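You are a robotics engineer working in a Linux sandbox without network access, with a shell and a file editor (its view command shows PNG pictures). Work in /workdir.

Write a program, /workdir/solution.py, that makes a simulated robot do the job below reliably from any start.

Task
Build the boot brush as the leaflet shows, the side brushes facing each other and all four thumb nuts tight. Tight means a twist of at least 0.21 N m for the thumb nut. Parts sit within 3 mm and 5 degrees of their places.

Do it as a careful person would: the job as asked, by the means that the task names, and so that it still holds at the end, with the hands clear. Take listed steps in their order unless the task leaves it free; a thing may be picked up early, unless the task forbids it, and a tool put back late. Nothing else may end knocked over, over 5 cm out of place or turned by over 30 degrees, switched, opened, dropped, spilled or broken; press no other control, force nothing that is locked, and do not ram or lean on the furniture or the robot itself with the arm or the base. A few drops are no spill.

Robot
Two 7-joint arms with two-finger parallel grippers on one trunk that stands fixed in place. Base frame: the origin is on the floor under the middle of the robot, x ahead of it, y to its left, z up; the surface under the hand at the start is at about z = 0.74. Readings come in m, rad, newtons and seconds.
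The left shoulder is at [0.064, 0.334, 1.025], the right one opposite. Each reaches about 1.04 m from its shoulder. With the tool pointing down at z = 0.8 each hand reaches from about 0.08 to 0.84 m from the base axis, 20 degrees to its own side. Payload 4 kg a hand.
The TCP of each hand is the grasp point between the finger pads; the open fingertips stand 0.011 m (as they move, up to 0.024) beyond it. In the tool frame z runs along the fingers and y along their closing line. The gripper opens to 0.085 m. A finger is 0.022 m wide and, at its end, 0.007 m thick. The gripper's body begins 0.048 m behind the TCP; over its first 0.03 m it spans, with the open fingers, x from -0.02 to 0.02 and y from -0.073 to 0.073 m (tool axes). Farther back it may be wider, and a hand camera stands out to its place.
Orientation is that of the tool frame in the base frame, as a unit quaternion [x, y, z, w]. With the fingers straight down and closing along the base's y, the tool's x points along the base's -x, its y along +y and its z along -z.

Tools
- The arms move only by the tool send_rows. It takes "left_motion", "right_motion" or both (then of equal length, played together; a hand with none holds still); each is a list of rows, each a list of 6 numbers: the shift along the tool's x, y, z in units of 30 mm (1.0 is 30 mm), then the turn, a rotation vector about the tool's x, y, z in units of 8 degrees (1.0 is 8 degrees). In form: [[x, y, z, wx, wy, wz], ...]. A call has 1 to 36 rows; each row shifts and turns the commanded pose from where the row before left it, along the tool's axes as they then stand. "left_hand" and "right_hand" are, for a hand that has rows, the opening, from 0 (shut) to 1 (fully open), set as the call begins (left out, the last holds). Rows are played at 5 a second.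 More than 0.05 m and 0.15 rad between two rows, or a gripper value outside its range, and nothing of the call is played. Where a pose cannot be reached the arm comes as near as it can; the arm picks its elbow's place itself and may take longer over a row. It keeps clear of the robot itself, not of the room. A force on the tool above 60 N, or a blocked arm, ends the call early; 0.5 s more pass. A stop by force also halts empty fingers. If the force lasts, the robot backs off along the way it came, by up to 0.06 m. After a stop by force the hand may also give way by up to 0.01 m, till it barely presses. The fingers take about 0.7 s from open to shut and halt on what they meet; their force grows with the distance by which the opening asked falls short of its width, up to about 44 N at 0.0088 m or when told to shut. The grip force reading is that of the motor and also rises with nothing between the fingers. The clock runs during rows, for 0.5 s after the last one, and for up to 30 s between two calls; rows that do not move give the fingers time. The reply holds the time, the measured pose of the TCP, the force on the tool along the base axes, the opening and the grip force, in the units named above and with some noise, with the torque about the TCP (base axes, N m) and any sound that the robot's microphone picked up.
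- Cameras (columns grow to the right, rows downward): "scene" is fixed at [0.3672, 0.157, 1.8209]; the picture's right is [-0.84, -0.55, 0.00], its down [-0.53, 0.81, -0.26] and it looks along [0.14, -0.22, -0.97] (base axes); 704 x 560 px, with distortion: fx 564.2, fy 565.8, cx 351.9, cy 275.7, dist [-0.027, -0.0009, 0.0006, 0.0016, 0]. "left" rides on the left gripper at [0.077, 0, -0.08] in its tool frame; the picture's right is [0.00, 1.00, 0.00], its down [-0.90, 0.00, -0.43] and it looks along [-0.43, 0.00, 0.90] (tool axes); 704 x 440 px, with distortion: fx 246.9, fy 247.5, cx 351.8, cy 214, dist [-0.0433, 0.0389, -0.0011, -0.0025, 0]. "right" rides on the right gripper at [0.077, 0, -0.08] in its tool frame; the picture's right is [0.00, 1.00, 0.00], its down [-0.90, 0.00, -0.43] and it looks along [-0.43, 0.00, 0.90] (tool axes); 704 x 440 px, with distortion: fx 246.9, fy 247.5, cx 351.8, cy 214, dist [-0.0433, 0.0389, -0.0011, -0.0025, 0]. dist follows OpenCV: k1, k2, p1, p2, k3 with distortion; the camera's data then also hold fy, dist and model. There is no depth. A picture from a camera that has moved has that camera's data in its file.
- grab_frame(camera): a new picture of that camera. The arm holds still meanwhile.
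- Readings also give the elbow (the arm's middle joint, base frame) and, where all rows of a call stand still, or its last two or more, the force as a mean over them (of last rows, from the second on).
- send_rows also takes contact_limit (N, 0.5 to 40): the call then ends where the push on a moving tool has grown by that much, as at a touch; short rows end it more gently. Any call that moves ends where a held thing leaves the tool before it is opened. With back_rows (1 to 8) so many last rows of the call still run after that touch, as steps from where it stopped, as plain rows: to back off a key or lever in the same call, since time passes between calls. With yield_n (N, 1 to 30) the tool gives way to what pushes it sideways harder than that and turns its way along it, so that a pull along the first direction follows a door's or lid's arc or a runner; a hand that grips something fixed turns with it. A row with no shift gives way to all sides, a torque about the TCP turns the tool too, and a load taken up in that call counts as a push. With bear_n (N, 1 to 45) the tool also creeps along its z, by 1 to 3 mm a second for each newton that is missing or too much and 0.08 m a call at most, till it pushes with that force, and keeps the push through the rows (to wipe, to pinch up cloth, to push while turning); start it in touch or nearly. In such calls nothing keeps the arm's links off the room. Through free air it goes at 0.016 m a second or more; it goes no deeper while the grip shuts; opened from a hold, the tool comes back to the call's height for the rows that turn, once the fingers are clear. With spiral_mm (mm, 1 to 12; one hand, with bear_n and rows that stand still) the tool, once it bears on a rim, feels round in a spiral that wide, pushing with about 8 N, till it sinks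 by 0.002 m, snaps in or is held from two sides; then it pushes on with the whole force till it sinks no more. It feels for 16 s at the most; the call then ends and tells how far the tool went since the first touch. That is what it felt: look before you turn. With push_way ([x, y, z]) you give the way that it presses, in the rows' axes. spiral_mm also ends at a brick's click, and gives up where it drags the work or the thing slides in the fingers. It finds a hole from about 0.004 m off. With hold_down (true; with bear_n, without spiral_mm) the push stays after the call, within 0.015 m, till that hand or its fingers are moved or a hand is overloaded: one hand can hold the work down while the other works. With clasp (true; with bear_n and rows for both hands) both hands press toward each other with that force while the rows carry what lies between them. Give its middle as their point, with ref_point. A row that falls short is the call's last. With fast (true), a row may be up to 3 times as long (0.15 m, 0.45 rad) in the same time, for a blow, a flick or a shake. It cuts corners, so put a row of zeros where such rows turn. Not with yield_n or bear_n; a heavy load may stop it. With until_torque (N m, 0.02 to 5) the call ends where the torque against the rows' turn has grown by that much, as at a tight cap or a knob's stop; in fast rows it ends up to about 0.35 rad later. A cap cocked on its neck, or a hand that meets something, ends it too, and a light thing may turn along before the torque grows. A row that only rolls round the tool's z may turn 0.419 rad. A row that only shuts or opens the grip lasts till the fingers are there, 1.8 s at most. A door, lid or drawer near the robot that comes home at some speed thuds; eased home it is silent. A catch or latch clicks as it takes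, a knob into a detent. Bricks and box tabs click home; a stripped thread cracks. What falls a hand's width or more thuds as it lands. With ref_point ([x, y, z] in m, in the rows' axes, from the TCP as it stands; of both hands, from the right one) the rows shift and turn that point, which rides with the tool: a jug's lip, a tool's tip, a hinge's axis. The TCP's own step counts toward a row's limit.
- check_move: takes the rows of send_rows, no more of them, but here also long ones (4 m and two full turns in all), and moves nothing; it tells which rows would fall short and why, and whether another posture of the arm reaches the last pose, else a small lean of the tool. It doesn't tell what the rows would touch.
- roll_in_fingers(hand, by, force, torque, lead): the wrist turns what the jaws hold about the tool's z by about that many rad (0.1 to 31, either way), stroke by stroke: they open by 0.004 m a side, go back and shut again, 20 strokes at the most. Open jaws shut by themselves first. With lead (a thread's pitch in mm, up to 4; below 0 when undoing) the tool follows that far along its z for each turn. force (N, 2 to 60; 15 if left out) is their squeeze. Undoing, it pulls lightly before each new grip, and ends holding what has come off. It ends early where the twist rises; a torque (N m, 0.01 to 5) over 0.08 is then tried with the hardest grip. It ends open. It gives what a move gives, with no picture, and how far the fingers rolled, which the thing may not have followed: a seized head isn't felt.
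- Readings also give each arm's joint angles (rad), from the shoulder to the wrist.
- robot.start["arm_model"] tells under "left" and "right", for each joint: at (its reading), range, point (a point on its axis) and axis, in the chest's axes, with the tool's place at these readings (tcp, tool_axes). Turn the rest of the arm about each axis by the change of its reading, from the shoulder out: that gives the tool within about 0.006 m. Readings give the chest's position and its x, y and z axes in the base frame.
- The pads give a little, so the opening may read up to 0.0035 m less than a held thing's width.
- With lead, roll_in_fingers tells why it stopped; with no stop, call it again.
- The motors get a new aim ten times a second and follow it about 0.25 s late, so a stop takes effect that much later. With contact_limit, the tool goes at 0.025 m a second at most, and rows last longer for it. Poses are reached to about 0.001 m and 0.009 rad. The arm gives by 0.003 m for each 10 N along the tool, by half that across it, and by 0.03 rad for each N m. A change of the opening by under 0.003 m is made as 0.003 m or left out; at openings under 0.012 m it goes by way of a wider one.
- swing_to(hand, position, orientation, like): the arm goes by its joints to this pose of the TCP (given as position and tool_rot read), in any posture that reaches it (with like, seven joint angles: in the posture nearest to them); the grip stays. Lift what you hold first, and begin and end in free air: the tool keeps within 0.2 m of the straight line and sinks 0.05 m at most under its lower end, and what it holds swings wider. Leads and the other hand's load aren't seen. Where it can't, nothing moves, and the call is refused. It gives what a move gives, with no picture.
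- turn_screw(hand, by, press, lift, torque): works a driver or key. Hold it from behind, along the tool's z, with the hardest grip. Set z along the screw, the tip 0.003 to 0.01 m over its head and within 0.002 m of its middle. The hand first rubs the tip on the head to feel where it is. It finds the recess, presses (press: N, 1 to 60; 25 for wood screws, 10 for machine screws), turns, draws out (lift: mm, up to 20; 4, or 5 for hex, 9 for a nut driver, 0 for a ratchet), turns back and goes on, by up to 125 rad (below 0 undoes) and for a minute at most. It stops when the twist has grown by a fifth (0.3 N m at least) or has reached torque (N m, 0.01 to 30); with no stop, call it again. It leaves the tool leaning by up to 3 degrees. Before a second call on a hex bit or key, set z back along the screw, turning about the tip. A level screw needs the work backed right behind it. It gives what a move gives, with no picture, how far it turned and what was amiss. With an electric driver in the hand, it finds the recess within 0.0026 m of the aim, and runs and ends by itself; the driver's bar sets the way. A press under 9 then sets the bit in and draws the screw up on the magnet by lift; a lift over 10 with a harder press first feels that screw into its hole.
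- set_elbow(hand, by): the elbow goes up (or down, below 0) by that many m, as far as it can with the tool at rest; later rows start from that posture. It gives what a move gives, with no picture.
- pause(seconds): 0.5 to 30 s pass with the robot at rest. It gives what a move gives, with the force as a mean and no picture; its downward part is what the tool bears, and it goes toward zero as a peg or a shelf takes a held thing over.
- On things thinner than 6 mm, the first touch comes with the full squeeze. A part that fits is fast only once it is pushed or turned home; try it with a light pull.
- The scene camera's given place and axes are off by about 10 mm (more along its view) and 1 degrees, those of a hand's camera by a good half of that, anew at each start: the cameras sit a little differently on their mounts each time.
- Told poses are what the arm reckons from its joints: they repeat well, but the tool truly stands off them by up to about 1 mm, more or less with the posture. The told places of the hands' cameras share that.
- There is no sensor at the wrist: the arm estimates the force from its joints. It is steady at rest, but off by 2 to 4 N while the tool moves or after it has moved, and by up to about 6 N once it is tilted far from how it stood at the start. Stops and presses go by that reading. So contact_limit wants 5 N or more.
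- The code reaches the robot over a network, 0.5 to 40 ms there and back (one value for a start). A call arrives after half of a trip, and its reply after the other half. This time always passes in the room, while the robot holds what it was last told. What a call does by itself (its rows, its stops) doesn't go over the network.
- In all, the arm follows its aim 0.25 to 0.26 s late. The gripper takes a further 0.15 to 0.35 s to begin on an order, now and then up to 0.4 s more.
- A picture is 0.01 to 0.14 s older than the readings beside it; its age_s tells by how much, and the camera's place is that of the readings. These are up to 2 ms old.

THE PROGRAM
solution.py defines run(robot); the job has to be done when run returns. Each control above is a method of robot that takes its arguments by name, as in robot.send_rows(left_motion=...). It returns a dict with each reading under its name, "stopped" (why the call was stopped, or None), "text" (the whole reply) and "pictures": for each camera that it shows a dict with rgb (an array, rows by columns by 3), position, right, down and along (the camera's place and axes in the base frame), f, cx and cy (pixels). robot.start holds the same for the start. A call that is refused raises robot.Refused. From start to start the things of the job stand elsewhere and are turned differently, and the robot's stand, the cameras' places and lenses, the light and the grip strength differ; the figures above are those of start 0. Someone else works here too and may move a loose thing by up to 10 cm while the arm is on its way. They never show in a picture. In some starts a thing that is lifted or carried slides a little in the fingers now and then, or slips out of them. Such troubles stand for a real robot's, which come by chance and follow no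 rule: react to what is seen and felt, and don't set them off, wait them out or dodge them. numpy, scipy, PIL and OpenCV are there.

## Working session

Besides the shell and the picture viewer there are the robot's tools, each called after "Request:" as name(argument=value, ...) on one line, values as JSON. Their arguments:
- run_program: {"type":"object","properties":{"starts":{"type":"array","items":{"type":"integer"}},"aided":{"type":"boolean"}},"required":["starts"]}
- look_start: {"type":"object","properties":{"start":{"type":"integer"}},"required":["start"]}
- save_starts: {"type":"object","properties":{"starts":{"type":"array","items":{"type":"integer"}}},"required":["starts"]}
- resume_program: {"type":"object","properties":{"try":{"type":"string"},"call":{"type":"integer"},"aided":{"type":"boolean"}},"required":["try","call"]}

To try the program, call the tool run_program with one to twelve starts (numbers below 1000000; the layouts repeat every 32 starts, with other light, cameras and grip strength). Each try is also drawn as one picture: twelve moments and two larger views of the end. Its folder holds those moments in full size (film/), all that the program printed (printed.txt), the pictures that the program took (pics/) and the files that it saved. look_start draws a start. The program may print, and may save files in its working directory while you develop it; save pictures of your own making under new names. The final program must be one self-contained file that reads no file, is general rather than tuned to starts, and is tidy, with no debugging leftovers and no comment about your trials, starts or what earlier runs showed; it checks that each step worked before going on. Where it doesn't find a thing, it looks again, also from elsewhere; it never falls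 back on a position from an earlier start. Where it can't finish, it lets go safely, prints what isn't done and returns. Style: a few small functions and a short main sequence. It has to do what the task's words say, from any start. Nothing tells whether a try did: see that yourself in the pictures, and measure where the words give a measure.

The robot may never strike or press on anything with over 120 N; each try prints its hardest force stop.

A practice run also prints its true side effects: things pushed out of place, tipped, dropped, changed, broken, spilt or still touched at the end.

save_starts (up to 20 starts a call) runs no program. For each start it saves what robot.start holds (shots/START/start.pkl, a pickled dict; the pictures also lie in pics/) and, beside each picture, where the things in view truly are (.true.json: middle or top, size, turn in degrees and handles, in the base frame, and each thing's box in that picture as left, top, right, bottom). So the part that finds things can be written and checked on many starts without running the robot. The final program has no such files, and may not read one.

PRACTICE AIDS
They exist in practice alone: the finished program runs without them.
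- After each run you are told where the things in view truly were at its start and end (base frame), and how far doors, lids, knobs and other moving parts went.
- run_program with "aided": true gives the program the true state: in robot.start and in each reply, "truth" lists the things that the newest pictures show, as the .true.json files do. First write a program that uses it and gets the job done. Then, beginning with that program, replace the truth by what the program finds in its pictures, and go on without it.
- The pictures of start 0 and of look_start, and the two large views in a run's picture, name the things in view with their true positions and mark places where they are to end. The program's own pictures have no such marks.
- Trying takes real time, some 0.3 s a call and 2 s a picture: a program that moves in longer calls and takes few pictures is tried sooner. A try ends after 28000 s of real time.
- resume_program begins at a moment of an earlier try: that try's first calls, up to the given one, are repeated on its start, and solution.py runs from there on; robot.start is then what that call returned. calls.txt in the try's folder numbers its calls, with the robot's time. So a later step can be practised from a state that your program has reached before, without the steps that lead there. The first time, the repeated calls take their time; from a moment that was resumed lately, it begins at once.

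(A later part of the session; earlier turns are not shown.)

```bash
cd /workdir; awk '/^== 3 mud bar$/,/^== 4 spacer$/' runs/028_start305/log.txt | cut -c1-240; grep -B12 -A8 "cannot be taken as planned" runs/028_start305/log.txt | cut -c1-240 | head -40
```

```text
== 3 mud bar
  choose_plan [v37 cpu0.1] left mud bar at [789.12 310.74 740.  ] h71.73 s0.00 lean 15/15 off [-4.72  0.   61.21] w4+8 goal [606.51  93.31 745.7 ] h167.51 s0.00 cost 0.42
    #123 t298 l 18 {'left_hand': 1.0} p[786.5 306.1 885. ] w85.2 F[-0.2 -1.  -0.7]     
  observe [v38 cpu0.1] 11
  seen_at [v38 cpu0.0] True mud bar edges 0.78 [ 0. -0.  0.] [ 0.  0. -0.] true-est [-0.19  0.49  0.  ] yaw -108.0 tilt 0
    #125 t301 l 5 {'left_hand': 0.235} p[786.4 305.8 884.7] w20.4 F[-0.4 -1.1 -0.8]     
    #126 t302 l 2 {'left_hand': 0.235} p[788.8 305.7 851.1] w20.4 F[-1.2 -0.7 -1.1]     
  observe [v39 cpu0.1] 11
  seen_at [v39 cpu0.0] True mud bar edges 0.85 [0. 0. 0.] [0. 0. 0.] true-est [-0.29  0.53  0.  ] yaw -108.0 tilt 0
  approach [v39 cpu0.9] left mud bar at [789.29 310.47 740.  ] h71.78 s0.00 lean 15/15 off [-4.72  0.   61.21] w4+8 goal [606.51  93.31 745.7 ] h167.51 s0.00 cost 0.42 true-est [-0.29  0.53  0.  ] yaw -108.0 tilt 0
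    #128 t304 l 2  p[788.  306.5 851.3] w20.4 F[-0.1 -0.6 -1.1]     
    #129 t307 l 3 {'contact_limit': 10} p[787.3 305.7 802. ] w20.4 F[-0.3 -1.9  0. ]     
    #130 t309 l 5 {'left_hand': 0.0} p[787.3 305.7 800.7] w4.0 F[-0.1 -1.3  0. ]     
    #131 t314 l 23  p[611.7  91.9 909.1] w4.0 F[-0.5  0.  -1.8]     
  check_load [v40 cpu0.0] mud bar slid(tool axes) [ 0.39 -0.   -0.1 ] [-0.  0. -0.] edges 0.85 true-est [-0.95 -0.04 -0.42] yaw -13.0 tilt 1
  refit_base [v40 cpu0.4] seat moved [0.13 0.33 0.08] [ 0.12 -0.01  0.04] edges 0.81 0.87
    #133 t315 l 3  p[612.   92.3 862.6] w4.0 F[ 0.4 -1.6 -2.3]     
  check_load [v41 cpu0.0] mud bar slid(tool axes) [ 2.51 -0.   -0.67] [-0. -0.  0.] edges 0.87 true-est [-3.1   1.09  0.11] yaw -12.0 tilt 0
  refit_base [v41 cpu0.3] seat moved [0.04 0.13 0.55] [0.16 0.01 0.02] edges 0.82 0.85
    #135 t317 l 2  p[608.2  93.2 842.2] w4.0 F[-0.3 -1.6 -1.3]     
    #136 t318 l 2  p[609.   92.7 843.5] w4.0 F[ 0.  -1.6 -2.3]     
    #137 t321 l 17 {'contact_limit': 16} p[609.3  92.5 820.3] w4.0 F[-0.7 -0.9  1.3] STOP stopped in row 13 (left hand): the force on the tool changed    
    #139 t325 l 9 {'contact_limit': 10} p[608.7  93.3 842.1] w4.0 F[ 0.9 -1.2 -2.9]     
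  press_home [v41 cpu0.0] False above 35.1 aside [-9.31 -0.36]
  fit_part SETBACK the mud bar does not go home
Setback: the mud bar does not go home.
== recover
    #140 t326 l 3  p[608.9  94.  908.7] w4.0 F[ 0.5 -1.9 -1.4]     
  resting_pose [v41 cpu0.2] [440. 220. 732.] h150.00 s0.00 can_stand True
    #141 t330 l 18  p[442.4 218.7 822.8] w4.0 F[ 0.5 -1.5 -2.5]     
    #142 t333 l 15 {'contact_limit': 7} p[441.7 219.6 792.5] w4.0 F[-0.5 -1.3 -0.9] STOP stopped in row 13 (left hand): the force on the tool changed    
    #144 t336 l 5 {'left_hand': 0.141} p[441.7 218.9 792.6] w12.0 F[ 0.5 -0.9  0.1]     
    #145 t338 l 7  p[441.9 219.2 842.2] w12.0 F[ 0.2 -2.2 -1.2]     
    #146 t339 l 3  p[441.8 219.3 883.1] w12.0 F[-0.6 -1.8 -0.4]     
  observe [v42 cpu0.0] 12
  seen_at [v42 cpu0.0] True mud bar edges 0.58 [0.53 0.27 0.  ] [ 0.    0.   -0.09] true-est [-2.41  1.97  0.  ] yaw -30.0 tilt 0
    #148 t346 l 24 {'left_hand': 1.0} p[556.5  -1.4 940.7] w84.8 F[ 0.6  0.  -0.7]     
  place_base [v43 cpu0.7] True edges 0.82 [ 0.29 -0.37  0.  ] [ 0.  0. -0.]
== 3 mud bar
  choose_plan [v43 cpu0.1] right mud bar at [439.41 220.03 732.  ] h149.91 s0.00 lean 0/0 off [-0.    0.   59.23] w4+8 goal [606.35  93.39 745.7 ] h167.55 s0.00 cost 0.15
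    #150 t353 l 27  p[ 479.9  529.8 1048.5] w84.8 F[ 0.  -1.1 -0.5]     
    #151 t359 r 25 {'right_hand': 1.0} p[438.8 219.8 881. ] w85.2 F[-0.2 -1.3  2.2]     
  observe [v44 cpu0.0] 12
  seen_at [v44 cpu0.0] True mud bar edges 0.68 [ 2.39 -0.11  0.  ] [ 0.    0.   -0.14] true-est [-0.39  0.68  0.  ] yaw -30.0 tilt 0
    #153 t362 r 5 {'right_hand': 0.235} p[438.5 220.  880.6] w19.6 F[-0.4 -1.2  2.2]     
    #154 t363 r 2 {'right_hand': 0.235} p[437.4 221.2 841.4] w19.6 F[-2.2 -0.4  1.4]     
  observe [v45 cpu0.0] 12
  seen_at [v45 cpu0.0] True mud bar edges 0.63 [ 0.61 -0.02  0.  ] [ 0.    0.   -0.14] true-est [0.13 0.35 0.  ] yaw -30.0 tilt 0
  approach [v45 cpu0.8] right mud bar at [436.87 221.65 732.  ] h149.63 s0.00 lean 0/0 off [-0.    0.   59.23] w4+8 goal [606.35  93.39 745.7 ] h167.55 s0.00 cost 0.15 true-est [0.13 0.35 0.  ] yaw -30.0 tilt 0
    #156 t364 r 2  p[437.4 221.3 841.7] w19.6 F[-1.6 -0.4  1.9]     
    #157 t367 r 3 {'contact_limit': 10} p[436.8 222.5 790.5] w19.6 F[-2.7  1.   2.8]     
    #158 t369 r 5 {'right_hand': 0.0} p[436.7 222.3 790.5] w4.0 F[-3.   0.5  3.1]     
    #159 t374 r 19  p[605.5  93.2 907.1] w4.0 F[-0.8  1.3  1. ]     
  check_load [v46 cpu0.0] mud bar slid(tool axes) [ 0.6 -0.   0. ] [ 0. -0.  0.] edges 0.63 true-est [-0.51  0.06 -0.6 ] yaw -12.0 tilt 0
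  refit_base [v46 cpu0.3] seat moved [-0.12  0.36  0.32] [ 0.08 -0.01 -0.02] edges 0.84 0.9
    #161 t375 r 3  p[605.5  93.8 860.5] w4.0 F[-1.2  0.   0.5]     
  check_load [v47 cpu0.0] mud bar slid(tool axes) [ 0.  0. -0.] [-0. -0. -0.] edges 0.9 true-est [-0.6   0.29  0.  ] yaw -12.0 tilt 0
  refit_base [v47 cpu0.3] seat moved [-0.06  0.04  0.59] [ 0.06 -0.02  0.06] edges 0.83 0.83
    #163 t377 r 2  p[605.8  94.5 841.2] w4.0 F[-0.4  0.3 -1.5]     
    #164 t378 r 2  p[605.3  93.9 840.6] w4.0 F[ 0.6  0.6 -1.8]     
    #165 t382 r 17 {'contact_limit': 16} p[605.5  94.2 804.4] w4.0 F[-0.1 -1.1  3.2] STOP stopped in row 17 (right hand): the force on the tool change    
  press_home [v47 cpu0.0] True above -0.4 aside [ 0.33 -0.34]
    #167 t385 r 5 {'right_hand': 0.141} p[605.5  94.2 804.4] w12.0 F[ 0.  -0.3  2.2]     
    #168 t386 r 3  p[605.7  94.5 881.2] w12.0 F[-0.7 -0.8  0.9]     
  seen_at [v48 cpu0.0] True mud bar edges 0.83 [ 0.33  0.8  -0.28] [ 1.48  0.26 -0.31] true-est [0.28 0.17 0.01] yaw -12.0 tilt 0
== 3 mud bar (fitted)
== 4 spacer
    #76 t206 l 4  p[579.9 -17.3 881.3] w44.0 F[ 0.3 -1.4  0.3]     
  seen_at [v24 cpu0.0] True sole brush edges 0.8 [ 1.08  0.09 -0.13] [0.13 0.79 0.23] true-est [ 2.7  -0.25  0.05] yaw -12.0 tilt 0
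== 0 sole brush (fitted)
== 1 sole brush
  choose_plan [v24 cpu0.1] left sole brush at [392.63 142.53 740.  ] h88.89 s0.00 lean 0/0 off [-0.    0.   26.78] w36+8 goal [595.02  42.58 753.7 ] h167.54 s0.00 cost 0.20
    #78 t210 l 14 {'left_hand': 1.0} p[391.9 142.5 880.9] w85.2 F[-0.2 -1.1  0.9]     
  observe [v25 cpu0.1] 13
  seen_at [v25 cpu0.0] True sole brush edges 0.83 [-0.    0.03  0.  ] [0.   0.   0.02] true-est [ 0.72 -0.42 -0.5 ] yaw -91.0 tilt 0
    #80 t213 l 5 {'left_hand': 0.612} p[391.9 142.4 880.9] w52.4 F[ 0.  -1.2  0.8]     
    #81 t214 l 3 {'left_hand': 0.612} p[391.5 141.9 817. ] w52.4 F[-0.1 -0.8 -1.2]     
  observe [v26 cpu0.1] 13 MOVED sole brush [62.33  4.73  0.  ] [0.   0.   0.36]
  seen_at [v26 cpu0.0] True sole brush edges 0.74 [ 0. -0.  0.] [ 0.  0. -0.] true-est [ 0.42  0.25 -0.5 ] yaw -90.0 tilt 0
  approach SETBACK the sole brush cannot be taken as planned
  fit_part SETBACK the sole brush cannot be taken as planned
Setback: the sole brush cannot be taken as planned.
== recover
    #83 t215 l 3  p[390.7 142.5 881.1] w52.4 F[-0.4 -1.2 -0.5]     
    #84 t220 l 15 {'left_hand': 1.0} p[556.   -2.9 939.1] w85.2 F[-0.7 -0.7 -0.9]     
  place_base [v27 cpu0.5] True edges 0.89 [0.37 0.1  0.  ] [0.   0.   0.04]
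== 1 sole brush
  choose_plan [v27 cpu0.1] right sole brush at [386.58 204.75 740.  ] h90.33 s0.00 lean 0/0 off [-0.    0.   26.78] w36+8 goal [594.99  42.2  753.7 ] h167.58 s0.00 cost 0.22
    #86 t226 l 27  p[ 481.7  530.5 1051.3] w85.2 F[ 0.2 -1.3 -0.6]     
    #87 t232 r 25 {'right_hand': 1.0} p[385.8 204.2 881. ] w85.2 F[-0.1 -1.2  2.9]     
```

```bash
cd /workdir; cat dev/src/30_vision.py
```

```text
# ---------------------------------------------------------------- vision

CAMERA = pose((0.077, 0, -0.08), (0, -25.5 * DEG, 0)) @ spin(np.pi / 2)
ON_TABLE = np.array([10 * MM, 10 * MM, 0, 0, 0, 10 * DEG])
BASE_ROUGH = np.array([2.5 * MM, 2.5 * MM, 1 * MM, 0.1 * DEG, 0.1 * DEG, 1 * DEG])
BASE_FINE = np.array([1 * MM, 1 * MM, 0.7 * MM, 0.1 * DEG, 0.1 * DEG, 0.3 * DEG])
STEPS = np.diag([6 * MM] * 3 + [8 * DEG] * 3)


def agreement_table():
    """How well each seen colour (column) speaks for a shape's colour (row)."""
    table = np.full((HOLE + 1, HOLE + 1), -1.0)
    np.fill_diagonal(table, 1)
    for drawn, seen, value in [(BLACK, WOOD, 0.5), (BLACK, WHITE, 0), (BLACK, BLUE, -0.4), (BLACK, RUST, 0),
                               (RUST, WOOD, 0.2), (RUST, BLACK, 0.5), (RUST, BLUE, -0.4), (RUST, WHITE, 0),
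                               (WOOD, WHITE, 0.2), (WOOD, RUST, 0), (WOOD, BLACK, -0.3), (WOOD, BRASS, -0.3),
                               (GREEN, BLACK, 0.3), (GREEN, WHITE, 0), (BRASS, BLACK, 0), (BRASS, WOOD, 0.6), (BRASS, WHITE, 0.4), (BRASS, GREEN, 0),
                               (BRASS, RUST, 0), (WHITE, WOOD, -0.3), (STEEL, WHITE, 1), (STEEL, BLUE, -0.2)]:
        table[drawn, seen] = value
    table[HOLE] = 0.5
    table[HOLE, [BLUE, GREEN]] = 0
    table[:, UNSEEN] = table[UNSEEN] = 0
    return table


AGREEMENT = agreement_table()


def colours_of(rgb):
    """Names each pixel's colour. The blue table is the reference for light and colour cast; beyond it, all is UNSEEN."""
    logs = np.log(cv2.GaussianBlur(rgb.astype(np.float32), (0, 0), 0.7) + 8)
    red, green, blue = logs.transpose(2, 0, 1)
    tones = np.dstack([red - blue, green - (red + blue) / 2, logs.mean(2)])
    lit = tones[tones[..., 2] > np.percentile(tones[..., 2], 45)]
    table = np.median(lit[lit[:, 0] < np.percentile(lit[:, 0], 4) + 0.1], axis=0)
    warm, greenish, light = (tones - table).transpose(2, 0, 1)
    rules = [((light < -1.35) & (warm < 1), BLACK),
             ((warm > 0.4) & (greenish > 0.06 + 0.08 * warm) & (warm + light / 4 > 0.4), BRASS),
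             ((warm < 0.5) & (greenish > 0.05) & (light < 0), GREEN),
             (warm < 0.15, BLUE), ((light < -0.95) & (warm < 0.9), BLACK),
             (warm + 2 * np.maximum(greenish, 0) < 0.48, WHITE), (warm < 1, WOOD)]
    colours = np.select(*zip(*rules), RUST).astype(np.uint8)
    return colours * outline_of(cv2.erode(np.isin(colours, (BLUE, GREEN)).astype(np.uint8), np.ones((9, 9))), 9)


def outline_of(mask, pen=1):
    """The mask's convex hull, filled."""
    hull = np.zeros(mask.shape, np.uint8)
    if mask.any():
        cv2.fillConvexPoly(hull, cv2.convexHull(cv2.findNonZero(mask.astype(np.uint8))), 1)
    return cv2.dilate(hull, np.ones((pen, pen)))


class View:
    """A hand camera's picture, with the tool's pose as it was taken."""

    def __init__(self, hand, picture):
        self.hand, self.rgb = hand, picture["rgb"].astype(np.float32)
        self.focal = np.array([picture["f"], picture["fy"]])
        self.centre = np.array([picture["cx"], picture["cy"]])
        self.lens = np.array(picture["dist"], float)
        axes = Rotation.from_matrix(np.c_[picture["right"], picture["down"], picture["along"]])
        self.tool = pose(hand.pose[:3, 3], axes.as_rotvec()) @ pose(turn=-turn_of(CAMERA))
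        self.colours = colours_of(picture["rgb"])
        self.fingers = fingers(hand.width)

    @property
    def camera(self):
        return self.tool @ self.hand.mount

    @property
    def load(self):
        return carried(self.tool, [self.hand.load] if self.hand.load else [])

    def distort(self, flat):
        k1, k2, p1, p2, k3 = self.lens
        x, y = flat.T
        r = np.minimum(x * x + y * y, 2.5)
        gain = 1 + r * (k1 + r * (k2 + r * k3))
        return np.c_[x * gain + 2 * p1 * x * y + p2 * (r + 2 * x * x), y * gain + 2 * p2 * x * y + p1 * (r + 2 * y * y)]

    def pixels(self, local):
        """The pixels of points that are given in the camera's frame."""
        flat = np.clip(local[:, :2] / np.maximum(local[:, 2:], 5 * MM), -8, 8)
        return self.distort(flat) * self.focal + self.centre

    def project(self, points):
        return self.pixels(apply(inv(self.camera), points))

    def on_level(self, pixels, z):
        """Where the rays of these pixels meet the height z."""
        seen = (np.asarray(pixels, float) - self.centre) / self.focal
        flat = seen.copy()
        for _ in range(15):
            flat += 0.7 * (seen - self.distort(flat))
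        rays = np.c_[flat, np.ones(len(flat))] @ self.camera[:3, :3].T
        eye = self.camera[:3, 3]
        return eye + rays * ((z - eye[2]) / np.minimum(rays[:, 2:], -0.05))

    def draw(self, solids, frame):
        """The solids' colours as the camera would see them, and the window of the picture that they lie in."""
        local = apply(inv(self.camera) @ frame, np.concatenate([solid.corners for solid in solids]))
        pixels, ranges = self.pixels(local), norm(local, axis=1)
        limits = self.colours.shape[::-1]
        low = np.clip(pixels.min(0) - 6, 0, np.subtract(limits, 1)).astype(int)
        high = np.clip(pixels.max(0) + 7, low + 1, limits).astype(int)
        drawing = np.zeros((high - low)[::-1], np.uint8)
        ends = np.cumsum([len(solid.corners) for solid in solids])
        spans = [(slice(end - len(solid.corners), end), solid.colour) for end, solid in zip(ends, solids) if solid.colour]
        for span, colour in sorted(spans, key=lambda item: -ranges[item[0]].max()):
            cv2.fillConvexPoly(drawing, cv2.convexHull(((pixels[span] - low) * 16).astype(np.int32)), colour, shift=4)
        return drawing, (slice(low[1], high[1]), slice(low[0], high[0]))

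    def without(self, things=(), margin=2):
        """The picture's colours, with the fingers and these things made UNSEEN."""
        cover = np.zeros_like(self.colours)
        for solids, frame in [(self.fingers, self.tool)] + [(thing.kind.solids, thing.pose) for thing in things]:
            drawing, window = self.draw(solids, frame)
            cover[window] |= drawing
        return np.where(cv2.dilate(cover, np.ones((2 * margin + 1,) * 2, np.uint8)) > 0, UNSEEN, self.colours)


def climb(score, frame, steps, pivot, rounds):
    """Moves the frame, by ever smaller multiples of the steps, to where the score is highest. Gives both."""
    best, offset = score(frame), np.zeros(6)
    for scale in 0.5 ** np.arange(rounds):
        for _ in range(6):
            before = best
            for step, sign in product(steps, (scale, -scale)):
                value = score(nudged(frame, offset + sign * step, pivot))
                if value > best:
                    best, offset = value, offset + sign * step
            if best == before:
                break
    return nudged(frame, offset, pivot), best


def match_colours(view, colours, kind, frame, steps, pivot, rounds=4):
    """Moves the shape to where its colours agree best with the picture."""
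    def score(trial):
        drawing, window = view.draw(kind.solids, trial)
        return AGREEMENT[drawing, colours[window]].sum() * norm(apply(trial, kind.middle) - view.camera[:3, 3]) ** 1.5

    return climb(score, frame, steps, pivot, rounds)


def likeness(view, colours, kind, frame):
    """The shape's agreement with the picture (up to 1), the share of it that is seen, and the share of ground round it."""
    drawing, window = view.draw(kind.solids, frame)
    seen = colours[window]
    inside = (drawing > 0) & (seen != UNSEEN)
    near, far = (cv2.dilate(drawing, np.ones((size, size), np.uint8)) > 0 for size in (5, 11))
    ring = seen[far & ~near & (seen != UNSEEN)]
    whole = cv2.contourArea(cv2.convexHull(view.project(apply(frame, kind.corners)).astype(np.float32)))
    return (AGREEMENT[drawing, seen].sum() / max(inside.sum(), 1), inside.sum() / max(whole, 1),
            np.isin(ring, (BLUE, GREEN)).sum() / max(len(ring), 1))


def edges_in_sight(view, kind, frame, others):
    """The samples of the shape's edges that show in the picture, their pixels and their outward directions there."""
    eye = apply(inv(frame), view.camera[:3, 3])
    edges = kind.edges
    facing = [((eye - edges[:, :3]) * edges[:, k:k + 3]).sum(1) > 0 for k in (6, 9)]
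    shows = (facing[0] != facing[1]) | (facing[0] & (edges[:, 13] > 0))
    edges = edges[np.where(np.isin(edges[:, 12], (HOLE, UNSEEN)), facing[1], shows)]
    for solids, place in [(kind.solids, frame), (view.fingers, view.tool)] + [(o.kind.solids, o.pose) for o in others]:
        into = inv(place) @ frame
        for solid in solids:
            if solid.colour not in (HOLE, UNSEEN) and len(edges):
                edges = edges[~solid.hides(apply(into, edges[:, :3]), apply(into, eye))]
    pixels = view.project(apply(frame, edges[:, :3]))
    along = unit(view.project(apply(frame, edges[:, :3] + 0.2 * MM * edges[:, 3:6])) - pixels)
    inside = ((pixels > 8) & (pixels < np.subtract(view.colours.shape[::-1], 9))).all(1)
    return edges[inside], pixels[inside], (along[:, ::-1] * (1, -1))[inside]


def seek_edges(view, pixels, normals, reach):
    """How far off, along its normal, the picture's edge lies from each pixel, and how clear that edge is."""
    offsets = np.arange(-reach - 2, reach + 2.01, 0.25)
    profile = 0
    for aside in (-0.8, 0, 0.8):
        spots = (pixels + aside * normals[:, ::-1] * (1, -1))[:, None] + offsets[:, None] * normals[:, None]
        profile = profile + cv2.remap(view.rgb, spots.astype(np.float32), None, cv2.INTER_CUBIC) / 3
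    slope, offsets = norm(profile[:, 4:] - profile[:, :-4], axis=2), offsets[2:-2]
    peaks = (slope >= np.roll(slope, 1, 1)) & (slope >= np.roll(slope, -1, 1)) & (abs(offsets) <= reach)
    merit = np.where(peaks, np.sqrt(slope) * np.exp(-0.7 * (offsets / reach) ** 2), 0)
    best = merit.argmax(1)
    strength = np.where(merit.max(1) > 0, slope[np.arange(len(best)), best], 0)
    weights = np.maximum(slope - 0.7 * strength[:, None], 0) * (abs(offsets - offsets[best, None]) <= 1.25)
    return weights @ offsets / np.maximum(weights.sum(1), 1e-9), np.clip((strength - 3) / 12, 0, 1)


def edge_pairs(view, kind, frame, others, reach):
    """Points on the shape's edges, the pixels where they are found, the normals there, and weights."""
    edges, pixels, normals = edges_in_sight(view, kind, frame, others)
    offsets, weights = seek_edges(view, pixels, normals, reach) if len(edges) else (np.zeros(0), np.zeros(0))
    return edges[:, :3], pixels + offsets[:, None] * normals, normals, weights


def solve(misses, weights, guess, spread, tolerance):
    """Robust least squares over the pixel misses; the spread says how far each unknown may be from zero."""
    free = np.flatnonzero(spread)
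    for _ in range(4):
        miss = misses(guess)
        slopes = np.array([(misses(guess + 1e-5 * np.eye(len(guess))[k]) - miss) / 1e-5 for k in free])
        trust = weights / (1 + (miss / tolerance) ** 2) ** 2
        prior = 1 / spread[free] ** 2
        guess = guess.copy()
        guess[free] -= np.linalg.solve((slopes * trust) @ slopes.T + np.diag(prior),
                                       (slopes * trust) @ miss + prior * guess[free])
    return guess


def edge_misses(views, pairs, frame):
    """By how many pixels the shape's edges, in this pose, miss those that were found."""
    return np.concatenate([((view.project(apply(frame, points)) - found) * normals).sum(1)
                           for view, (points, found, normals, _) in zip(views, pairs)])


def fit_edges(views, kind, frame, spread, pivot=None, others=(), reaches=(4, 2.5, 1.5)):
    """Fits the shape's edges to the pictures. Gives its pose and the share of its edges that are found in place."""
    pivot = pose(frame[:3, 3]) if pivot is None else pivot
    step = np.zeros(6)

    def misses(trial):
        return edge_misses(views, pairs, nudged(frame, trial, pivot))

    for reach in reaches:
        pairs = [edge_pairs(view, kind, nudged(frame, step, pivot), others, reach) for view in views]
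        weights = np.concatenate([pair[3] for pair in pairs])
        if len(weights) < 8:
            return frame, 0.0
        step = solve(misses, weights, step, spread, 0.6 * reach)
    return nudged(frame, step, pivot), np.mean((abs(misses(step)) < 0.8) & (weights > 0.2))


def best_shift(view, kind, frame, shifts, others=()):
    """The shape's pose after that one of the shifts which lays most of its edges on the picture's, best on the ground's."""
    edges, _, normals = edges_in_sight(view, kind, frame, others)
    ground = np.isin(view.colours, (BLUE, GREEN)).astype(np.float32)

    def cover(shift):
        local = apply(inv(view.camera) @ pose(shift) @ frame, edges[:, :3])
        pixels = view.pixels(local)
        offsets, clarity = seek_edges(view, pixels, normals, 1.5)
        sides = cv2.remap(ground, np.float32([pixels - 3 * normals, pixels + 3 * normals]), None, cv2.INTER_LINEAR)
        return ((clarity * np.exp(-offsets ** 2) + 0.5 * abs(sides[0] - sides[1]) - 0.5) / local[:, 2]).sum()

    return pose(max(shifts, key=cover)) @ frame if len(edges) else frame


def bar_slide(view, frame):
    """How far the mud bar, seen edge on, lies along itself from this pose: where the bright strip on its edge ends."""
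    end = np.sign(view.tool[:3, 0] @ frame[:3, 0]) * 68 * MM
    shifts = np.sign(end) * np.arange(-13, 12, 0.2) * MM
    spots = [view.project(apply(frame, [(end + shift, y * MM, 54 * MM) for shift in shifts])) for y in (-0.6, -0.3, 0, 0.3, 0.6)]
    strip = np.median(cv2.remap(view.rgb, np.float32(spots), None, cv2.INTER_LINEAR), axis=0)
    change = norm(strip[4:] - strip[:-4], axis=1)
    return shifts[3 + np.argmax(change > 0.4 * change.max())]


def table_steps(kind):
    return STEPS[[0, 1, 5] if kind.period else [0, 1]]


def blobs(view, colours, kind, z):
    """The middles, at height z, of the patches that may be of this kind: by its own colour first, then by like ones."""
    metres = (view.camera[2, 3] - z) / view.focal[0]
    gap = np.ones((1 + 2 * int(3 * MM / metres),) * 2, np.uint8)
    found = []
    for least in (1, 0.4):
        mask = cv2.morphologyEx((AGREEMENT[kind.colour, colours] >= least).astype(np.uint8), cv2.MORPH_CLOSE, gap)
        for outline in cv2.findContours(cv2.morphologyEx(mask, cv2.MORPH_OPEN, gap), cv2.RETR_EXTERNAL, cv2.CHAIN_APPROX_SIMPLE)[0]:
            moments = cv2.moments(view.on_level(outline[:, 0], z)[:, None, :2].astype(np.float32))
            if 0.2 < moments["m00"] / np.prod(kind.size[:2]) < 12:
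                middle = np.array([moments["m10"], moments["m01"]]) / moments["m00"]
                if all(norm(middle - other) > 8 * MM for other in found):
                    found.append(middle)
    return found


def match_any(view, colours, kind, frames):
    """The best match of the shape's colours, starting from each of these poses on the table."""
    def matched(frame, rounds):
        return match_colours(view, colours, kind, frame, table_steps(kind), pose(apply(frame, kind.middle)), rounds)

    best = sorted((matched(frame, 1) for frame in frames), key=lambda trial: -trial[1])[:2]
    return max((matched(frame, 4) for frame, _ in best), key=lambda trial: trial[1])[0]


def all_headings(kind):
    return np.arange(0, kind.period or 0.1, 20 * DEG)


@dataclass
class Sighting:
    pose: np.ndarray
    edges: float    # the share of its edges that are found in place
    colour: float
    seen: float
    ground: float

    @property
    def sure(self):
        return min(self.edges, self.seen) > 0.5 and self.colour > 0.3 and self.edges + self.colour + self.ground > 2.05


def sight(view, kind, middle, headings, others, known=()):
    """The best fit of a thing that rests on the table near this place, or near a pose in which it is known."""
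    colours, sightings = view.without(others), []
    matches = [match_any(view, colours, kind, [kind.resting(middle, angle, roll) for angle in headings]) for roll in kind.rolls]
    for frame in [*known, *matches]:
        frame, edges = fit_edges([view], kind, frame, ON_TABLE * (1, 1, 1, 1, 1, kind.period > 0), others=others)
        sightings.append(Sighting(frame, edges, *likeness(view, colours, kind, frame)))
    return max(sightings, key=lambda sighting: sighting.edges + sighting.colour)


def fit_nearby(view, shape, frame, shifts, pivot, others):
    """The best of the edge fits that start from the base's pose, shifted these ways."""
    return max((fit_edges([view], shape, pose((x, y, 0)) @ frame, BASE_ROUGH, pivot, others, (5, 3, 1.5)) for x, y in shifts),
               key=lambda fit: fit[1])


def fit_base(view, colours, shape, middle, lift):
    """The best fit of the base near this place and this far over the table. Its pins and posts tell which way it lies."""
    rough = match_any(view, colours, shape, [raised(shape.resting(middle, angle), lift) for angle in all_headings(shape)])
    pivot = pose(apply(rough, shape.middle))
    loose = np.array([10 * MM, 10 * MM, 6 * MM, 0.7 * DEG, 0.7 * DEG, 5 * DEG])
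    fits = []
    for angle, steps in product(np.arange(4) * np.pi / 2, (STEPS[[0, 1, 5]], STEPS[[0, 1, 2, 5]])):
        frame = match_colours(view, colours, shape, pivot @ spin(angle) @ inv(pivot) @ rough, steps, pivot)[0]
        fits.append(fit_edges([view], shape, frame, loose, reaches=(6, 4, 2.5, 1.5)))
    return max(fits, key=lambda fit: fit[1])


def find_base(view, shape=BASE, hints=()):
    """The base's pose in one picture, or None. To a camera that is not calibrated it may seem too high or too low."""
    colours = view.without(margin=12)
    best, most = None, 0.65
    for lift in np.array([0, 12, -12, 24, -24]) * MM:
        for middle in [*hints, *blobs(view, colours, shape, TABLE + PLATE * MM + lift)]:
            frame, edges = fit_base(view, colours, shape, middle, lift)
            if edges > most:
                best, most = frame, edges
        if most > 0.75:
            break
    return best


def fit_mount(views, bases):
    """The camera's true place on the hand, the base's pose and the miss in pixels, from a first fit in each view."""
    base = levelled(bases[0], TABLE)
    spread = np.r_[[8 * MM] * 3, [0.7 * DEG] * 3, 30 * MM, 30 * MM, 0, 0, 0, 5 * DEG]
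    step, told = np.zeros(12), views[0].hand.mount

    def misses(trial):
        mount, frame = told @ pose(trial[:3], trial[3:6]), base @ pose(trial[6:9], trial[9:])
        return np.concatenate([((view.pixels(apply(inv(view.tool @ mount) @ frame, points)) - found) * normals).sum(1)
                               for view, (points, found, normals, _) in zip(views, pairs)])

    pairs = [edge_pairs(view, BASE, frame, (), 1.5) for view, frame in zip(views, bases)]
    for tolerance in (30, 5, 1.5, 1):
        step = solve(misses, np.concatenate([pair[3] for pair in pairs]), step, spread, tolerance)
    return told @ pose(step[:3], step[3:6]), base @ pose(step[6:9], step[9:]), np.median(abs(misses(step)))
```

```bash
cd /workdir; cat dev/src/20_shapes.py dev/src/25_maps.py dev/off.py dev/dbg.py
```

```text
# ---------------------------------------------------------------- shapes

UNSEEN, BLUE, GREEN, WOOD, RUST, BLACK, WHITE, BRASS, STEEL, HOLE = range(10)


class Solid:
    """A convex upright prism of one colour. A HOLE is only the mouth of a bore, an UNSEEN one a line on an underside."""

    def __init__(self, outline, low, high, colour, sharp=True, creased=True):
        outline = np.asarray(outline, float)
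        self.colour = colour
        bottom, top = (np.c_[outline, np.full(len(outline), z)] * MM for z in (low, high))
        self.corners = np.r_[bottom, top]
        up = np.array([0, 0, 1.0])
        sides = unit(np.cross(np.roll(top, -1, 0) - top, up))
        self.normals = np.r_[sides, [up, -up]]
        self.offsets = np.r_[(sides * top).sum(1), high * MM, -low * MM]
        self.edges = []
        for k in range(len(outline) if sharp else 0):
            following = (k + 1) % len(outline)
            self.add_edge(top[k], top[following], sides[k], -up if colour == UNSEEN else up, creased)
            if high > low:
                self.add_edge(bottom[k], bottom[following], sides[k], -up, creased)
                self.add_edge(bottom[k], top[k], sides[k], sides[k - 1], crease=False)

    def add_edge(self, start, end, face, other_face, crease):
        """Samples an edge: point, direction, both faces' normals, colour, whether it shows as a crease."""
        length = norm(end - start)
        count = int(np.clip(length / (2.5 * MM), 1, 4 + length / (5 * MM)))
        for share in (np.arange(count) + 0.5) / count:
            self.edges.append(np.r_[start + share * (end - start), (end - start) / length,
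                                    face, other_face, self.colour, crease])

    def moved(self, frame):
        other, turn = copy(self), frame[:3, :3].T
        other.corners, other.normals = apply(frame, self.corners), self.normals @ turn
        other.offsets = self.offsets + other.normals @ frame[:3, 3]
        other.edges = [np.r_[apply(frame, edge[:3]), (edge[3:12].reshape(3, 3) @ turn).ravel(), edge[12:]] for edge in self.edges]
        return other

    def gaps(self, points):
        """How far each point lies outside this solid, at least."""
        return (points @ self.normals.T - self.offsets).max(1)

    def hides(self, points, eye):
        """Which of the points this solid hides from the eye."""
        depth = self.offsets - 0.2 * MM - points @ self.normals.T
        rate = (eye - points) @ self.normals.T
        crossing = depth / np.where(abs(rate) < 1e-12, 1e-12, rate)
        enter = np.where(rate < 0, crossing, 0).max(1)
        leave = np.where(rate >= 0, crossing, 1).min(1)
        return np.maximum(enter, 0) < np.minimum(leave, 1)


def box(xs, ys, zs, colour=BLACK, sharp=True, creased=True):
    (x0, x1), (y0, y1) = sorted(xs), sorted(ys)
    return Solid([(x0, y0), (x1, y0), (x1, y1), (x0, y1)], *zs, colour, sharp, creased)


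def rod(x, y, diameter, zs, colour, sharp=True):
    angles = np.linspace(0, 2 * np.pi, 12 if diameter < 12 else 32, endpoint=False)
    radius = diameter / 2 / np.cos(angles[1] / 2)
    return Solid(np.c_[x + radius * np.cos(angles), y + radius * np.sin(angles)], *zs, colour, sharp)


def bore(x, y, diameter, z):
    return rod(x, y, diameter, (z, z), HOLE)


def ring_below(diameter):
    return rod(0, 0, diameter, (0, 0), UNSEEN)


@dataclass(eq=False)
class Kind:
    """A kind of thing. Its frame lies under its middle, x along its length; the fingers close along y."""
    name: str
    solids: list
    colour: int                 # the colour that gives it away
    period: float               # it looks the same after this turn about z; 0 if it is round
    count: int = 1
    sides: tuple = (0, 0)       # y of the faces that the fingers take
    tip_height: float = 0       # of the fingertips over its underside
    grip_offsets: tuple = (0,)  # where along x it may be taken
    entry: float = 0            # how far it slides down its pins, posts or slots
    bites: tuple = ()           # pieces (axis, xs, ys, zs) that may be squeezed along that axis to pick it up anyhow
    reversible: bool = False    # whether it is the same upside down
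    slack: float = 10           # how far above its seat it may seem to stop and yet be home
    most_lean: float = 56       # of the tool, in degrees, as it fits the part
    rolls: tuple = (0,)         # the turns about x, in degrees, at which it stands on the table

    def __post_init__(self):
        self.edges = np.array([edge for solid in self.solids for edge in solid.edges])
        self.corners = np.concatenate([solid.corners for solid in self.solids])
        self.skin = np.r_[self.corners, self.edges[:, :3]]
        self.middle = (self.corners.min(0) + self.corners.max(0)) / 2
        self.size = np.ptp(self.corners, axis=0)
        self.width = (self.sides[1] - self.sides[0]) * MM

    def resting(self, middle, angle, roll=0):
        """The pose in which it stands on the table, with its middle at this place and with this heading."""
        frame = spin(angle) @ pose(turn=(roll * DEG, 0, 0))
        frame[:3, 3] = *(middle[:2] - apply(frame, self.middle)[:2]), TABLE - apply(frame, self.corners)[:, 2].min()
        return frame

    def alike(self, frame):
        """The poses that cannot be told from this one."""
        return np.array([frame @ spin(angle) for angle in np.arange(0, 2 * np.pi - 0.01, self.period or 15 * DEG)])

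    def turned_over(self, frame):
        """The pose with the other side up, and the first solid in the same place."""
        middle = self.solids[0].corners.mean(0)
        return frame @ pose(middle) @ DOWN @ pose(-middle)

    def coincides(self, frame, other, distance, angle):
        """Whether it lies much the same in both poses."""
        offset = inv(frame) @ other
        twist = abs((heading(offset) + self.period / 2) % self.period - self.period / 2) if self.period else 0
        return norm(apply(offset, self.middle) - self.middle) < distance and max(slant(offset), twist) < angle


PLATE = 13.7
PINS = list(product((-62, 0, 62), (-36, 36)))
POSTS = list(product((-66.9, 53.1), (-100, 100)))
SLOT = -114
THREAD = 7.5     # a nut that is set on its post has this far to go

BASE = Kind("base", [box((-129.4, 92.7), (-124.5, 124.5), (0, 12.5), GREEN)]
            + [rod(x, y, 6.4, (22.8, 23.8), WHITE) for x, y in PINS]
            + [rod(x, y, 7.5, (PLATE, 88.5), GREEN) for x, y in POSTS]
            + [rod(x, y, 7.5, (88.5, 96.7), WHITE) for x, y in POSTS]
            + [rod(x, y, 6, (96.7, 101), WHITE) for x, y in POSTS]
            + [box((SLOT - 8.3, SLOT + 8.3), (58.1 * s, 77.6 * s), (PLATE, 41.3), GREEN) for s in (-1, 1)],
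            GREEN, 2 * np.pi)
SOLE = Kind("sole brush", [box((-55, 55), (-18, 18), (0, 15), WOOD, creased=False)]
            + [box((-51, 51), (y - 2.9, y + 2.9), (15, 39), BLACK, sharp=False) for y in (-13.2, -4.4, 4.4, 13.2)],
            BLACK, np.pi, 3, (-18, 18), 3, (0, -15, 15), 10,
            ((1, (-53, 53), (-18, 18), (0, 15)), (1, (-50, 50), (-16, 16), (19, 39)), (2, (-50, 50), (-16, 16), (0, 39))), slack=5.5)
BAR = Kind("mud bar", [box((-70, 70), (-2, 2), (10, 52), STEEL, creased=False),
                       box((-69.1, 69.1), (-1.1, 1.1), (8, 8), UNSEEN, sharp=False), box((-69.1, 69.1), (-1.1, 1.1), (54, 54), STEEL)],
           STEEL, np.pi, 1, (-2, 2), 34, (0, -20, 20, -40, 40), 28,
           ((1, (-70, 70), (-2, 2), (8, 54)), (2, (-70, 70), (-2, 2), (8, 54))), reversible=True)
BLOCK = Kind("bar block", [box((-40, 40), (-28, 28), (0, 8), WOOD), box((-40, 40), (-12, 12), (8, 26), WOOD)], WOOD, np.pi)
# The mud bar as it stands in its block.
RACK = replace(BAR, solids=BLOCK.solids + BAR.solids, colour=WOOD, reversible=False, bites=((1, (-70, 70), (-2, 2), (33, 54)),))
SPACER = Kind("spacer", [rod(0, 0, 22, (0.6, 34.4), WHITE), rod(0, 0, 20, (0, 0.6), WHITE, sharp=False), bore(0, 0, 8.7, 34.4)],
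              WHITE, 0, 4, (-11, 11), 22, (0,), 87.3,
              ((1, (-4, 4), (-11, 11), (0, 35)), (2, (-7, 7), (-7, 7), (0, 35))), reversible=True)
SIDE = Kind("side brush", [box((-85, 85), (-13, 13), (0, 40), WOOD),
                           box((-78, 78), (13, 42), (3, 37), RUST, sharp=False),
                           bore(-60, 0, 9.2, 40), bore(60, 0, 9.2, 40)],
            RUST, 2 * np.pi, 2, (-13, 42), 18, (0, -20, 20), 52.3,
            ((1, (-78, 78), (-13, 42), (3, 37)), (2, (-85, 85), (-13, 13), (0, 40))), reversible=True, rolls=(0, -6))
NUT = Kind("thumb nut", [rod(0, 0, 29, (5.4, 16.5), BRASS), rod(0, 0, 16, (0, 5.4), BRASS, sharp=False), bore(0, 0, 8.6, 16.5),
                        ring_below(8.6), ring_below(16)],
           BRASS, 0, 4, (-15, 15), 4, (0,), 4.8,
           ((1, (-4, 4), (-15, 15), (5.4, 16.5)), (2, (-5.5, 5.5), (-5.5, 5.5), (0, 16.5))), slack=1.3, most_lean=1)


SEATS = ([(SOLE, pose((x * MM, 0, PLATE * MM)) @ spin(np.pi / 2)) for x in (0, -62, 62)]
         + [(BAR, pose((SLOT * MM, 0, (PLATE - 8) * MM)) @ spin(np.pi / 2))]
         + [(SPACER, pose(np.multiply((x, y, PLATE), MM))) for x, y in POSTS]
         + [(SIDE, pose(np.multiply((-6.9, y, PLATE + 35), MM)) @ spin(turn)) for y, turn in ((-100, 0), (100, np.pi))]
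         + [(NUT, pose(np.multiply((x, y, PLATE + 75 + THREAD), MM))) for x, y in POSTS])


def fingertip(width):
    """How far the fingertips stand beyond the TCP at this opening."""
    return np.sqrt((57.1 * MM) ** 2 - (width / 2 - 4.9 * MM) ** 2) - 31.8 * MM


def fingers(width):
    """The fingers and their links at this opening, as boxes in the tool frame."""
    half, tip = width / 2 / MM, fingertip(width) / MM
    solids = [box((-20, 20), (-half - 33, half + 33), (-78, -48), sharp=False)]
    for s in (-1, 1):
        solids += [box((-11, 11), (s * half, s * (half + 7.5)), (tip - 7, tip), sharp=False),
                   box((-11, 11), (s * half, s * (half + 13.5)), (tip - 38, tip - 7), sharp=False),
                   box((-18, 18), (s * half * 0.7, s * (half + 31)), (-48, tip - 39), sharp=False)]
    return solids


HAND_BODY = [box((-20, 20), (-72, 72), (-95, -62), sharp=False), rod(0, 0, 84, (-310, -98), BLACK, sharp=False),
             box((40, 100), (-18, 18), (-120, -80), sharp=False), box((-58, -30), (-18, 18), (-120, -82), sharp=False),
             box((35, 86), (-47, 47), (-172, -134), sharp=False)]


@lru_cache
def hand_points(width):
    """Points all over the hand at this opening, in the tool frame."""
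    points = []
    for solid in fingers(width) + HAND_BODY:
        inner = lattice(solid.corners.min(0), solid.corners.max(0), 9 * MM)
        points.append(inner[abs(solid.gaps(inner)) < 3 * MM])
    return np.concatenate(points)


@dataclass(eq=False)
class Thing:
    kind: Kind
    pose: np.ndarray

    @property
    def middle(self):
        return apply(self.pose, self.kind.middle)

    @property
    def foot(self):
        """How far its lowest point is over the table."""
        return apply(self.pose, self.kind.corners)[:, 2].min() - TABLE

    @property
    def upright(self):
        return slant(self.pose) < 7 * DEG and abs(self.foot) < MM


def assembly(parts):
    """The base with these parts on it, as one shape."""
    return replace(BASE, solids=BASE.solids + [solid.moved(part.pose) for part in parts for solid in part.kind.solids])


def carried(frame, things):
    """The things, whose poses are given in this frame, in the robot's frame."""
    return [Thing(thing.kind, frame @ thing.pose) for thing in things]



# ---------------------------------------------------------------- maps of the table

CELL = 2 * MM
GRID = (700, 900)
GRID_CORNER = np.array([0, -0.9])


def cells(points):
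    index = np.clip(((points[..., :2] - GRID_CORNER) / CELL).astype(np.int32), 0, np.subtract(GRID, 1))
    return index[..., 0], index[..., 1]


def heights_of(things):
    """A map of how high these things stand."""
    heights = np.full(GRID, TABLE, np.float32)
    shapes = [apply(thing.pose, solid.corners) for thing in things for solid in thing.kind.solids]
    for corners in sorted(shapes, key=lambda corners: corners[:, 2].max()):
        cv2.fillConvexPoly(heights, cv2.convexHull(np.stack(cells(corners)[::-1], 1).astype(np.int32)), corners[:, 2].max())
    return heights


def widened(heights, margin):
    size = 1 + 2 * round(margin / CELL)
    return cv2.dilate(heights, cv2.getStructuringElement(cv2.MORPH_ELLIPSE, (size, size)))


def opened(mask, margin):
    """The mask without what is narrower than twice the margin."""
    return widened(1 - widened((~mask).astype(np.uint8), margin), margin) > 0


import sys,pickle,time; sys.path.insert(0,'/workdir/dev')
import numpy as np, cv2
from sol import *
import sol
from mont import mont
from truth import things as true_things, start
np.set_printoptions(precision=4, suppress=True, linewidth=200)
class Rob:
    def __init__(s,st): s.start=st
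def overlay(view,things,sc=2,others=True,gr=False,win=None):
    im=cv2.resize(view.rgb.astype(np.uint8),None,fx=sc,fy=sc,interpolation=cv2.INTER_CUBIC)
    if gr:
        cs=cv2.findContours(cv2.resize((view.without(margin=0)==0).astype(np.uint8),None,fx=sc,fy=sc,interpolation=cv2.INTER_NEAREST),cv2.RETR_LIST,cv2.CHAIN_APPROX_NONE)[0]; cv2.drawContours(im,cs,-1,(255,255,0),1)
    for t in things:
        e,p,n=edges_in_sight(view,t.kind,t.pose,[o for o in things if o is not t] if others else [])
        for q in p: cv2.circle(im,tuple((((q+.5)*sc-.5)*16).astype(int)),12 if sc<4 else 20,(255,0,0),-1,cv2.LINE_AA,4)
    if win is not None:
        c,r=win; x,y=((np.array(c)+.5)*sc).astype(int); r=np.broadcast_to(r,2)
        im=cv2.warpAffine(im,np.float32([[1,0,r[0]-x],[0,1,r[1]-y]]),(int(2*r[0]),int(2*r[1])))
    return im
PAL=np.array([[90,0,90],[60,100,200],[0,140,0],[230,180,120],[200,60,0],[0,0,0],[255,255,255],[255,230,0],[128,128,128],[50,50,50]],np.uint8)
class FakeHand(Hand):
    def __init__(s,e,mount=None):
        s.side=e['side']; s.reading=e['reading']; s.mount=e['mount'] if mount is None else mount; s.sign=1 if s.side=='left' else -1
        s.shoulder=np.array([0.064,0.334*s.sign,1.025]); s.load=None
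def load(run):
    import glob
    d=glob.glob(f'/workdir/runs/{int(run):03d}_*')[0] if str(run).isdigit() else run
    L=pickle.load(open(d+'/views.pkl','rb')); V=[]
    return L
def mkview(e,mount=None):
    pic=dict(e['picture']); pic['rgb']=cv2.imdecode(np.frombuffer(e['png'],np.uint8),1)
    v=View(FakeHand(e,mount),pic); v.e=e; return v
def mm(x): return np.round(np.asarray(x) * 1000, 2)
def show(T): return f"{mm(T[:3,3])} h{np.degrees(heading(T)):.2f} s{np.degrees(slant(T)):.2f}"
def delta(A, B):
    D = inv(A) @ B
    return f"{mm(D[:3,3])} {np.round(np.degrees(turn_of(D)),2)}"
KINDS={'boot brush base':BASE,'sole brush':SOLE,'mud bar':BAR,'post spacer':SPACER,'side brush':SIDE,'thumb nut':NUT,'bar block':BLOCK}
def from_truth(t):
    k=KINDS[t['name']]; yaw=np.radians(t['yaw']+{BASE:90,SIDE:-90,BLOCK:90}.get(k,0)); f=spin(yaw)
    f[:2,3]=np.array(t['centre'][:2])-apply(f,k.middle)[:2]; f[2,3]=t['foot_top_z'][0]-(.008 if k is BAR else 0); return Thing(k,k.resting(np.array(t['centre']),yaw,-6) if k is SIDE and t['tilt']==6 else f)
def layout(s):
    th=[from_truth(t) for t in true_things(s) if t['name'] in KINDS and t['name']!='bar block']
    th+=[Thing(BLOCK,t.pose) for t in th if t.kind is BAR]
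    return th
BYNAME={k.name:k for k in (BASE,SOLE,BAR,BLOCK,SPACER,SIDE,NUT)}
import glob
def views_of(d):
    L=pickle.load(open(d+'/views.pkl','rb')); M={e['side']:e['final_mount'] for e in L if 'final_mount' in e}
    return [mkview(e,M.get(e['side'])) for e in L]
def survey_dirs(): return sorted(glob.glob('/workdir/runs/019*')+glob.glob('/workdir/runs/020*'))
def racked(s):
    th=layout(s%32)
    return [Thing(RACK,t.pose) if t.kind is BLOCK else t for t in th if t.kind is not BAR]
def err(kind,a,b):
    d=norm((apply(a,kind.middle)-apply(b,kind.middle))[:2])*1000
    r=abs(wrap((heading(a)-heading(b))*2*np.pi/kind.period))*kind.period/2/np.pi/DEG if kind.period else 0
    return d,r
def view_of(d,k):
    L=pickle.load(open(d+'/views.pkl','rb')); M={e['side']:e['final_mount'] for e in L if 'final_mount' in e}
    return mkview(L[k],M.get(L[k]['side']))
def true_of(e,kind):
    n={'spacer':'post spacer','base':'boot brush base'}.get(kind.name,kind.name)
    return [t for t in e['truth'] if t['name']==n]
def true_thing(e,kind,near):
    t=min(true_of(e,kind),key=lambda t:norm(np.array(t['centre'])-near)); k=BAR if kind is RACK else kind
    f=spin(np.radians(t['yaw']+{BASE:90,SIDE:-90,BLOCK:90}.get(k,0))); f[:3,3]=np.array(t['centre'])-apply(f,k.middle); return Thing(kind,f),t
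# ---- development harness (not part of the final program)
import pickle, time as _time, traceback as _tb
np.set_printoptions(precision=4, suppress=True, linewidth=200)
_LOG = []
_NOTE = {}
_view_init = View.__init__
def _logged(self, hand, picture, *a, **k):
    _view_init(self, hand, picture, *a, **k)
    import sys
    fr = sys._getframe(1); names = []
    while fr and len(names) < 4:
        names.append(fr.f_code.co_name); fr = fr.f_back
    self.index = len(_LOG)
    _LOG.append(dict(side=hand.side, reading={k: v for k, v in hand.reading.items() if k not in ('pictures', 'arm_model', 'text', 'truth')},
                     picture={k: v for k, v in picture.items() if k != 'rgb'}, png=cv2.imencode('.webp', picture['rgb'], [cv2.IMWRITE_WEBP_QUALITY, 101])[1].tobytes(),
                     mount=hand.mount.copy(), where='<'.join(names), note=dict(_NOTE), truth=_NOTE.get('truth')))
View.__init__ = _logged
def dump():
    pickle.dump(_LOG, open('views.pkl', 'wb'))
def mm(x): return np.round(np.asarray(x) * 1000, 2)
def show(T): return f"{mm(T[:3,3])} h{np.degrees(heading(T)):.2f} s{np.degrees(slant(T)):.2f}"
def delta(A, B):
    D = inv(A) @ B
    return f"{mm(D[:3,3])} {np.round(np.degrees(turn_of(D)),2)}"
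import builtins as _b
_OUT = open('log.txt', 'w')
def print(*a, **k):
    _b.print(*a, **k, file=_OUT); _OUT.flush()
```

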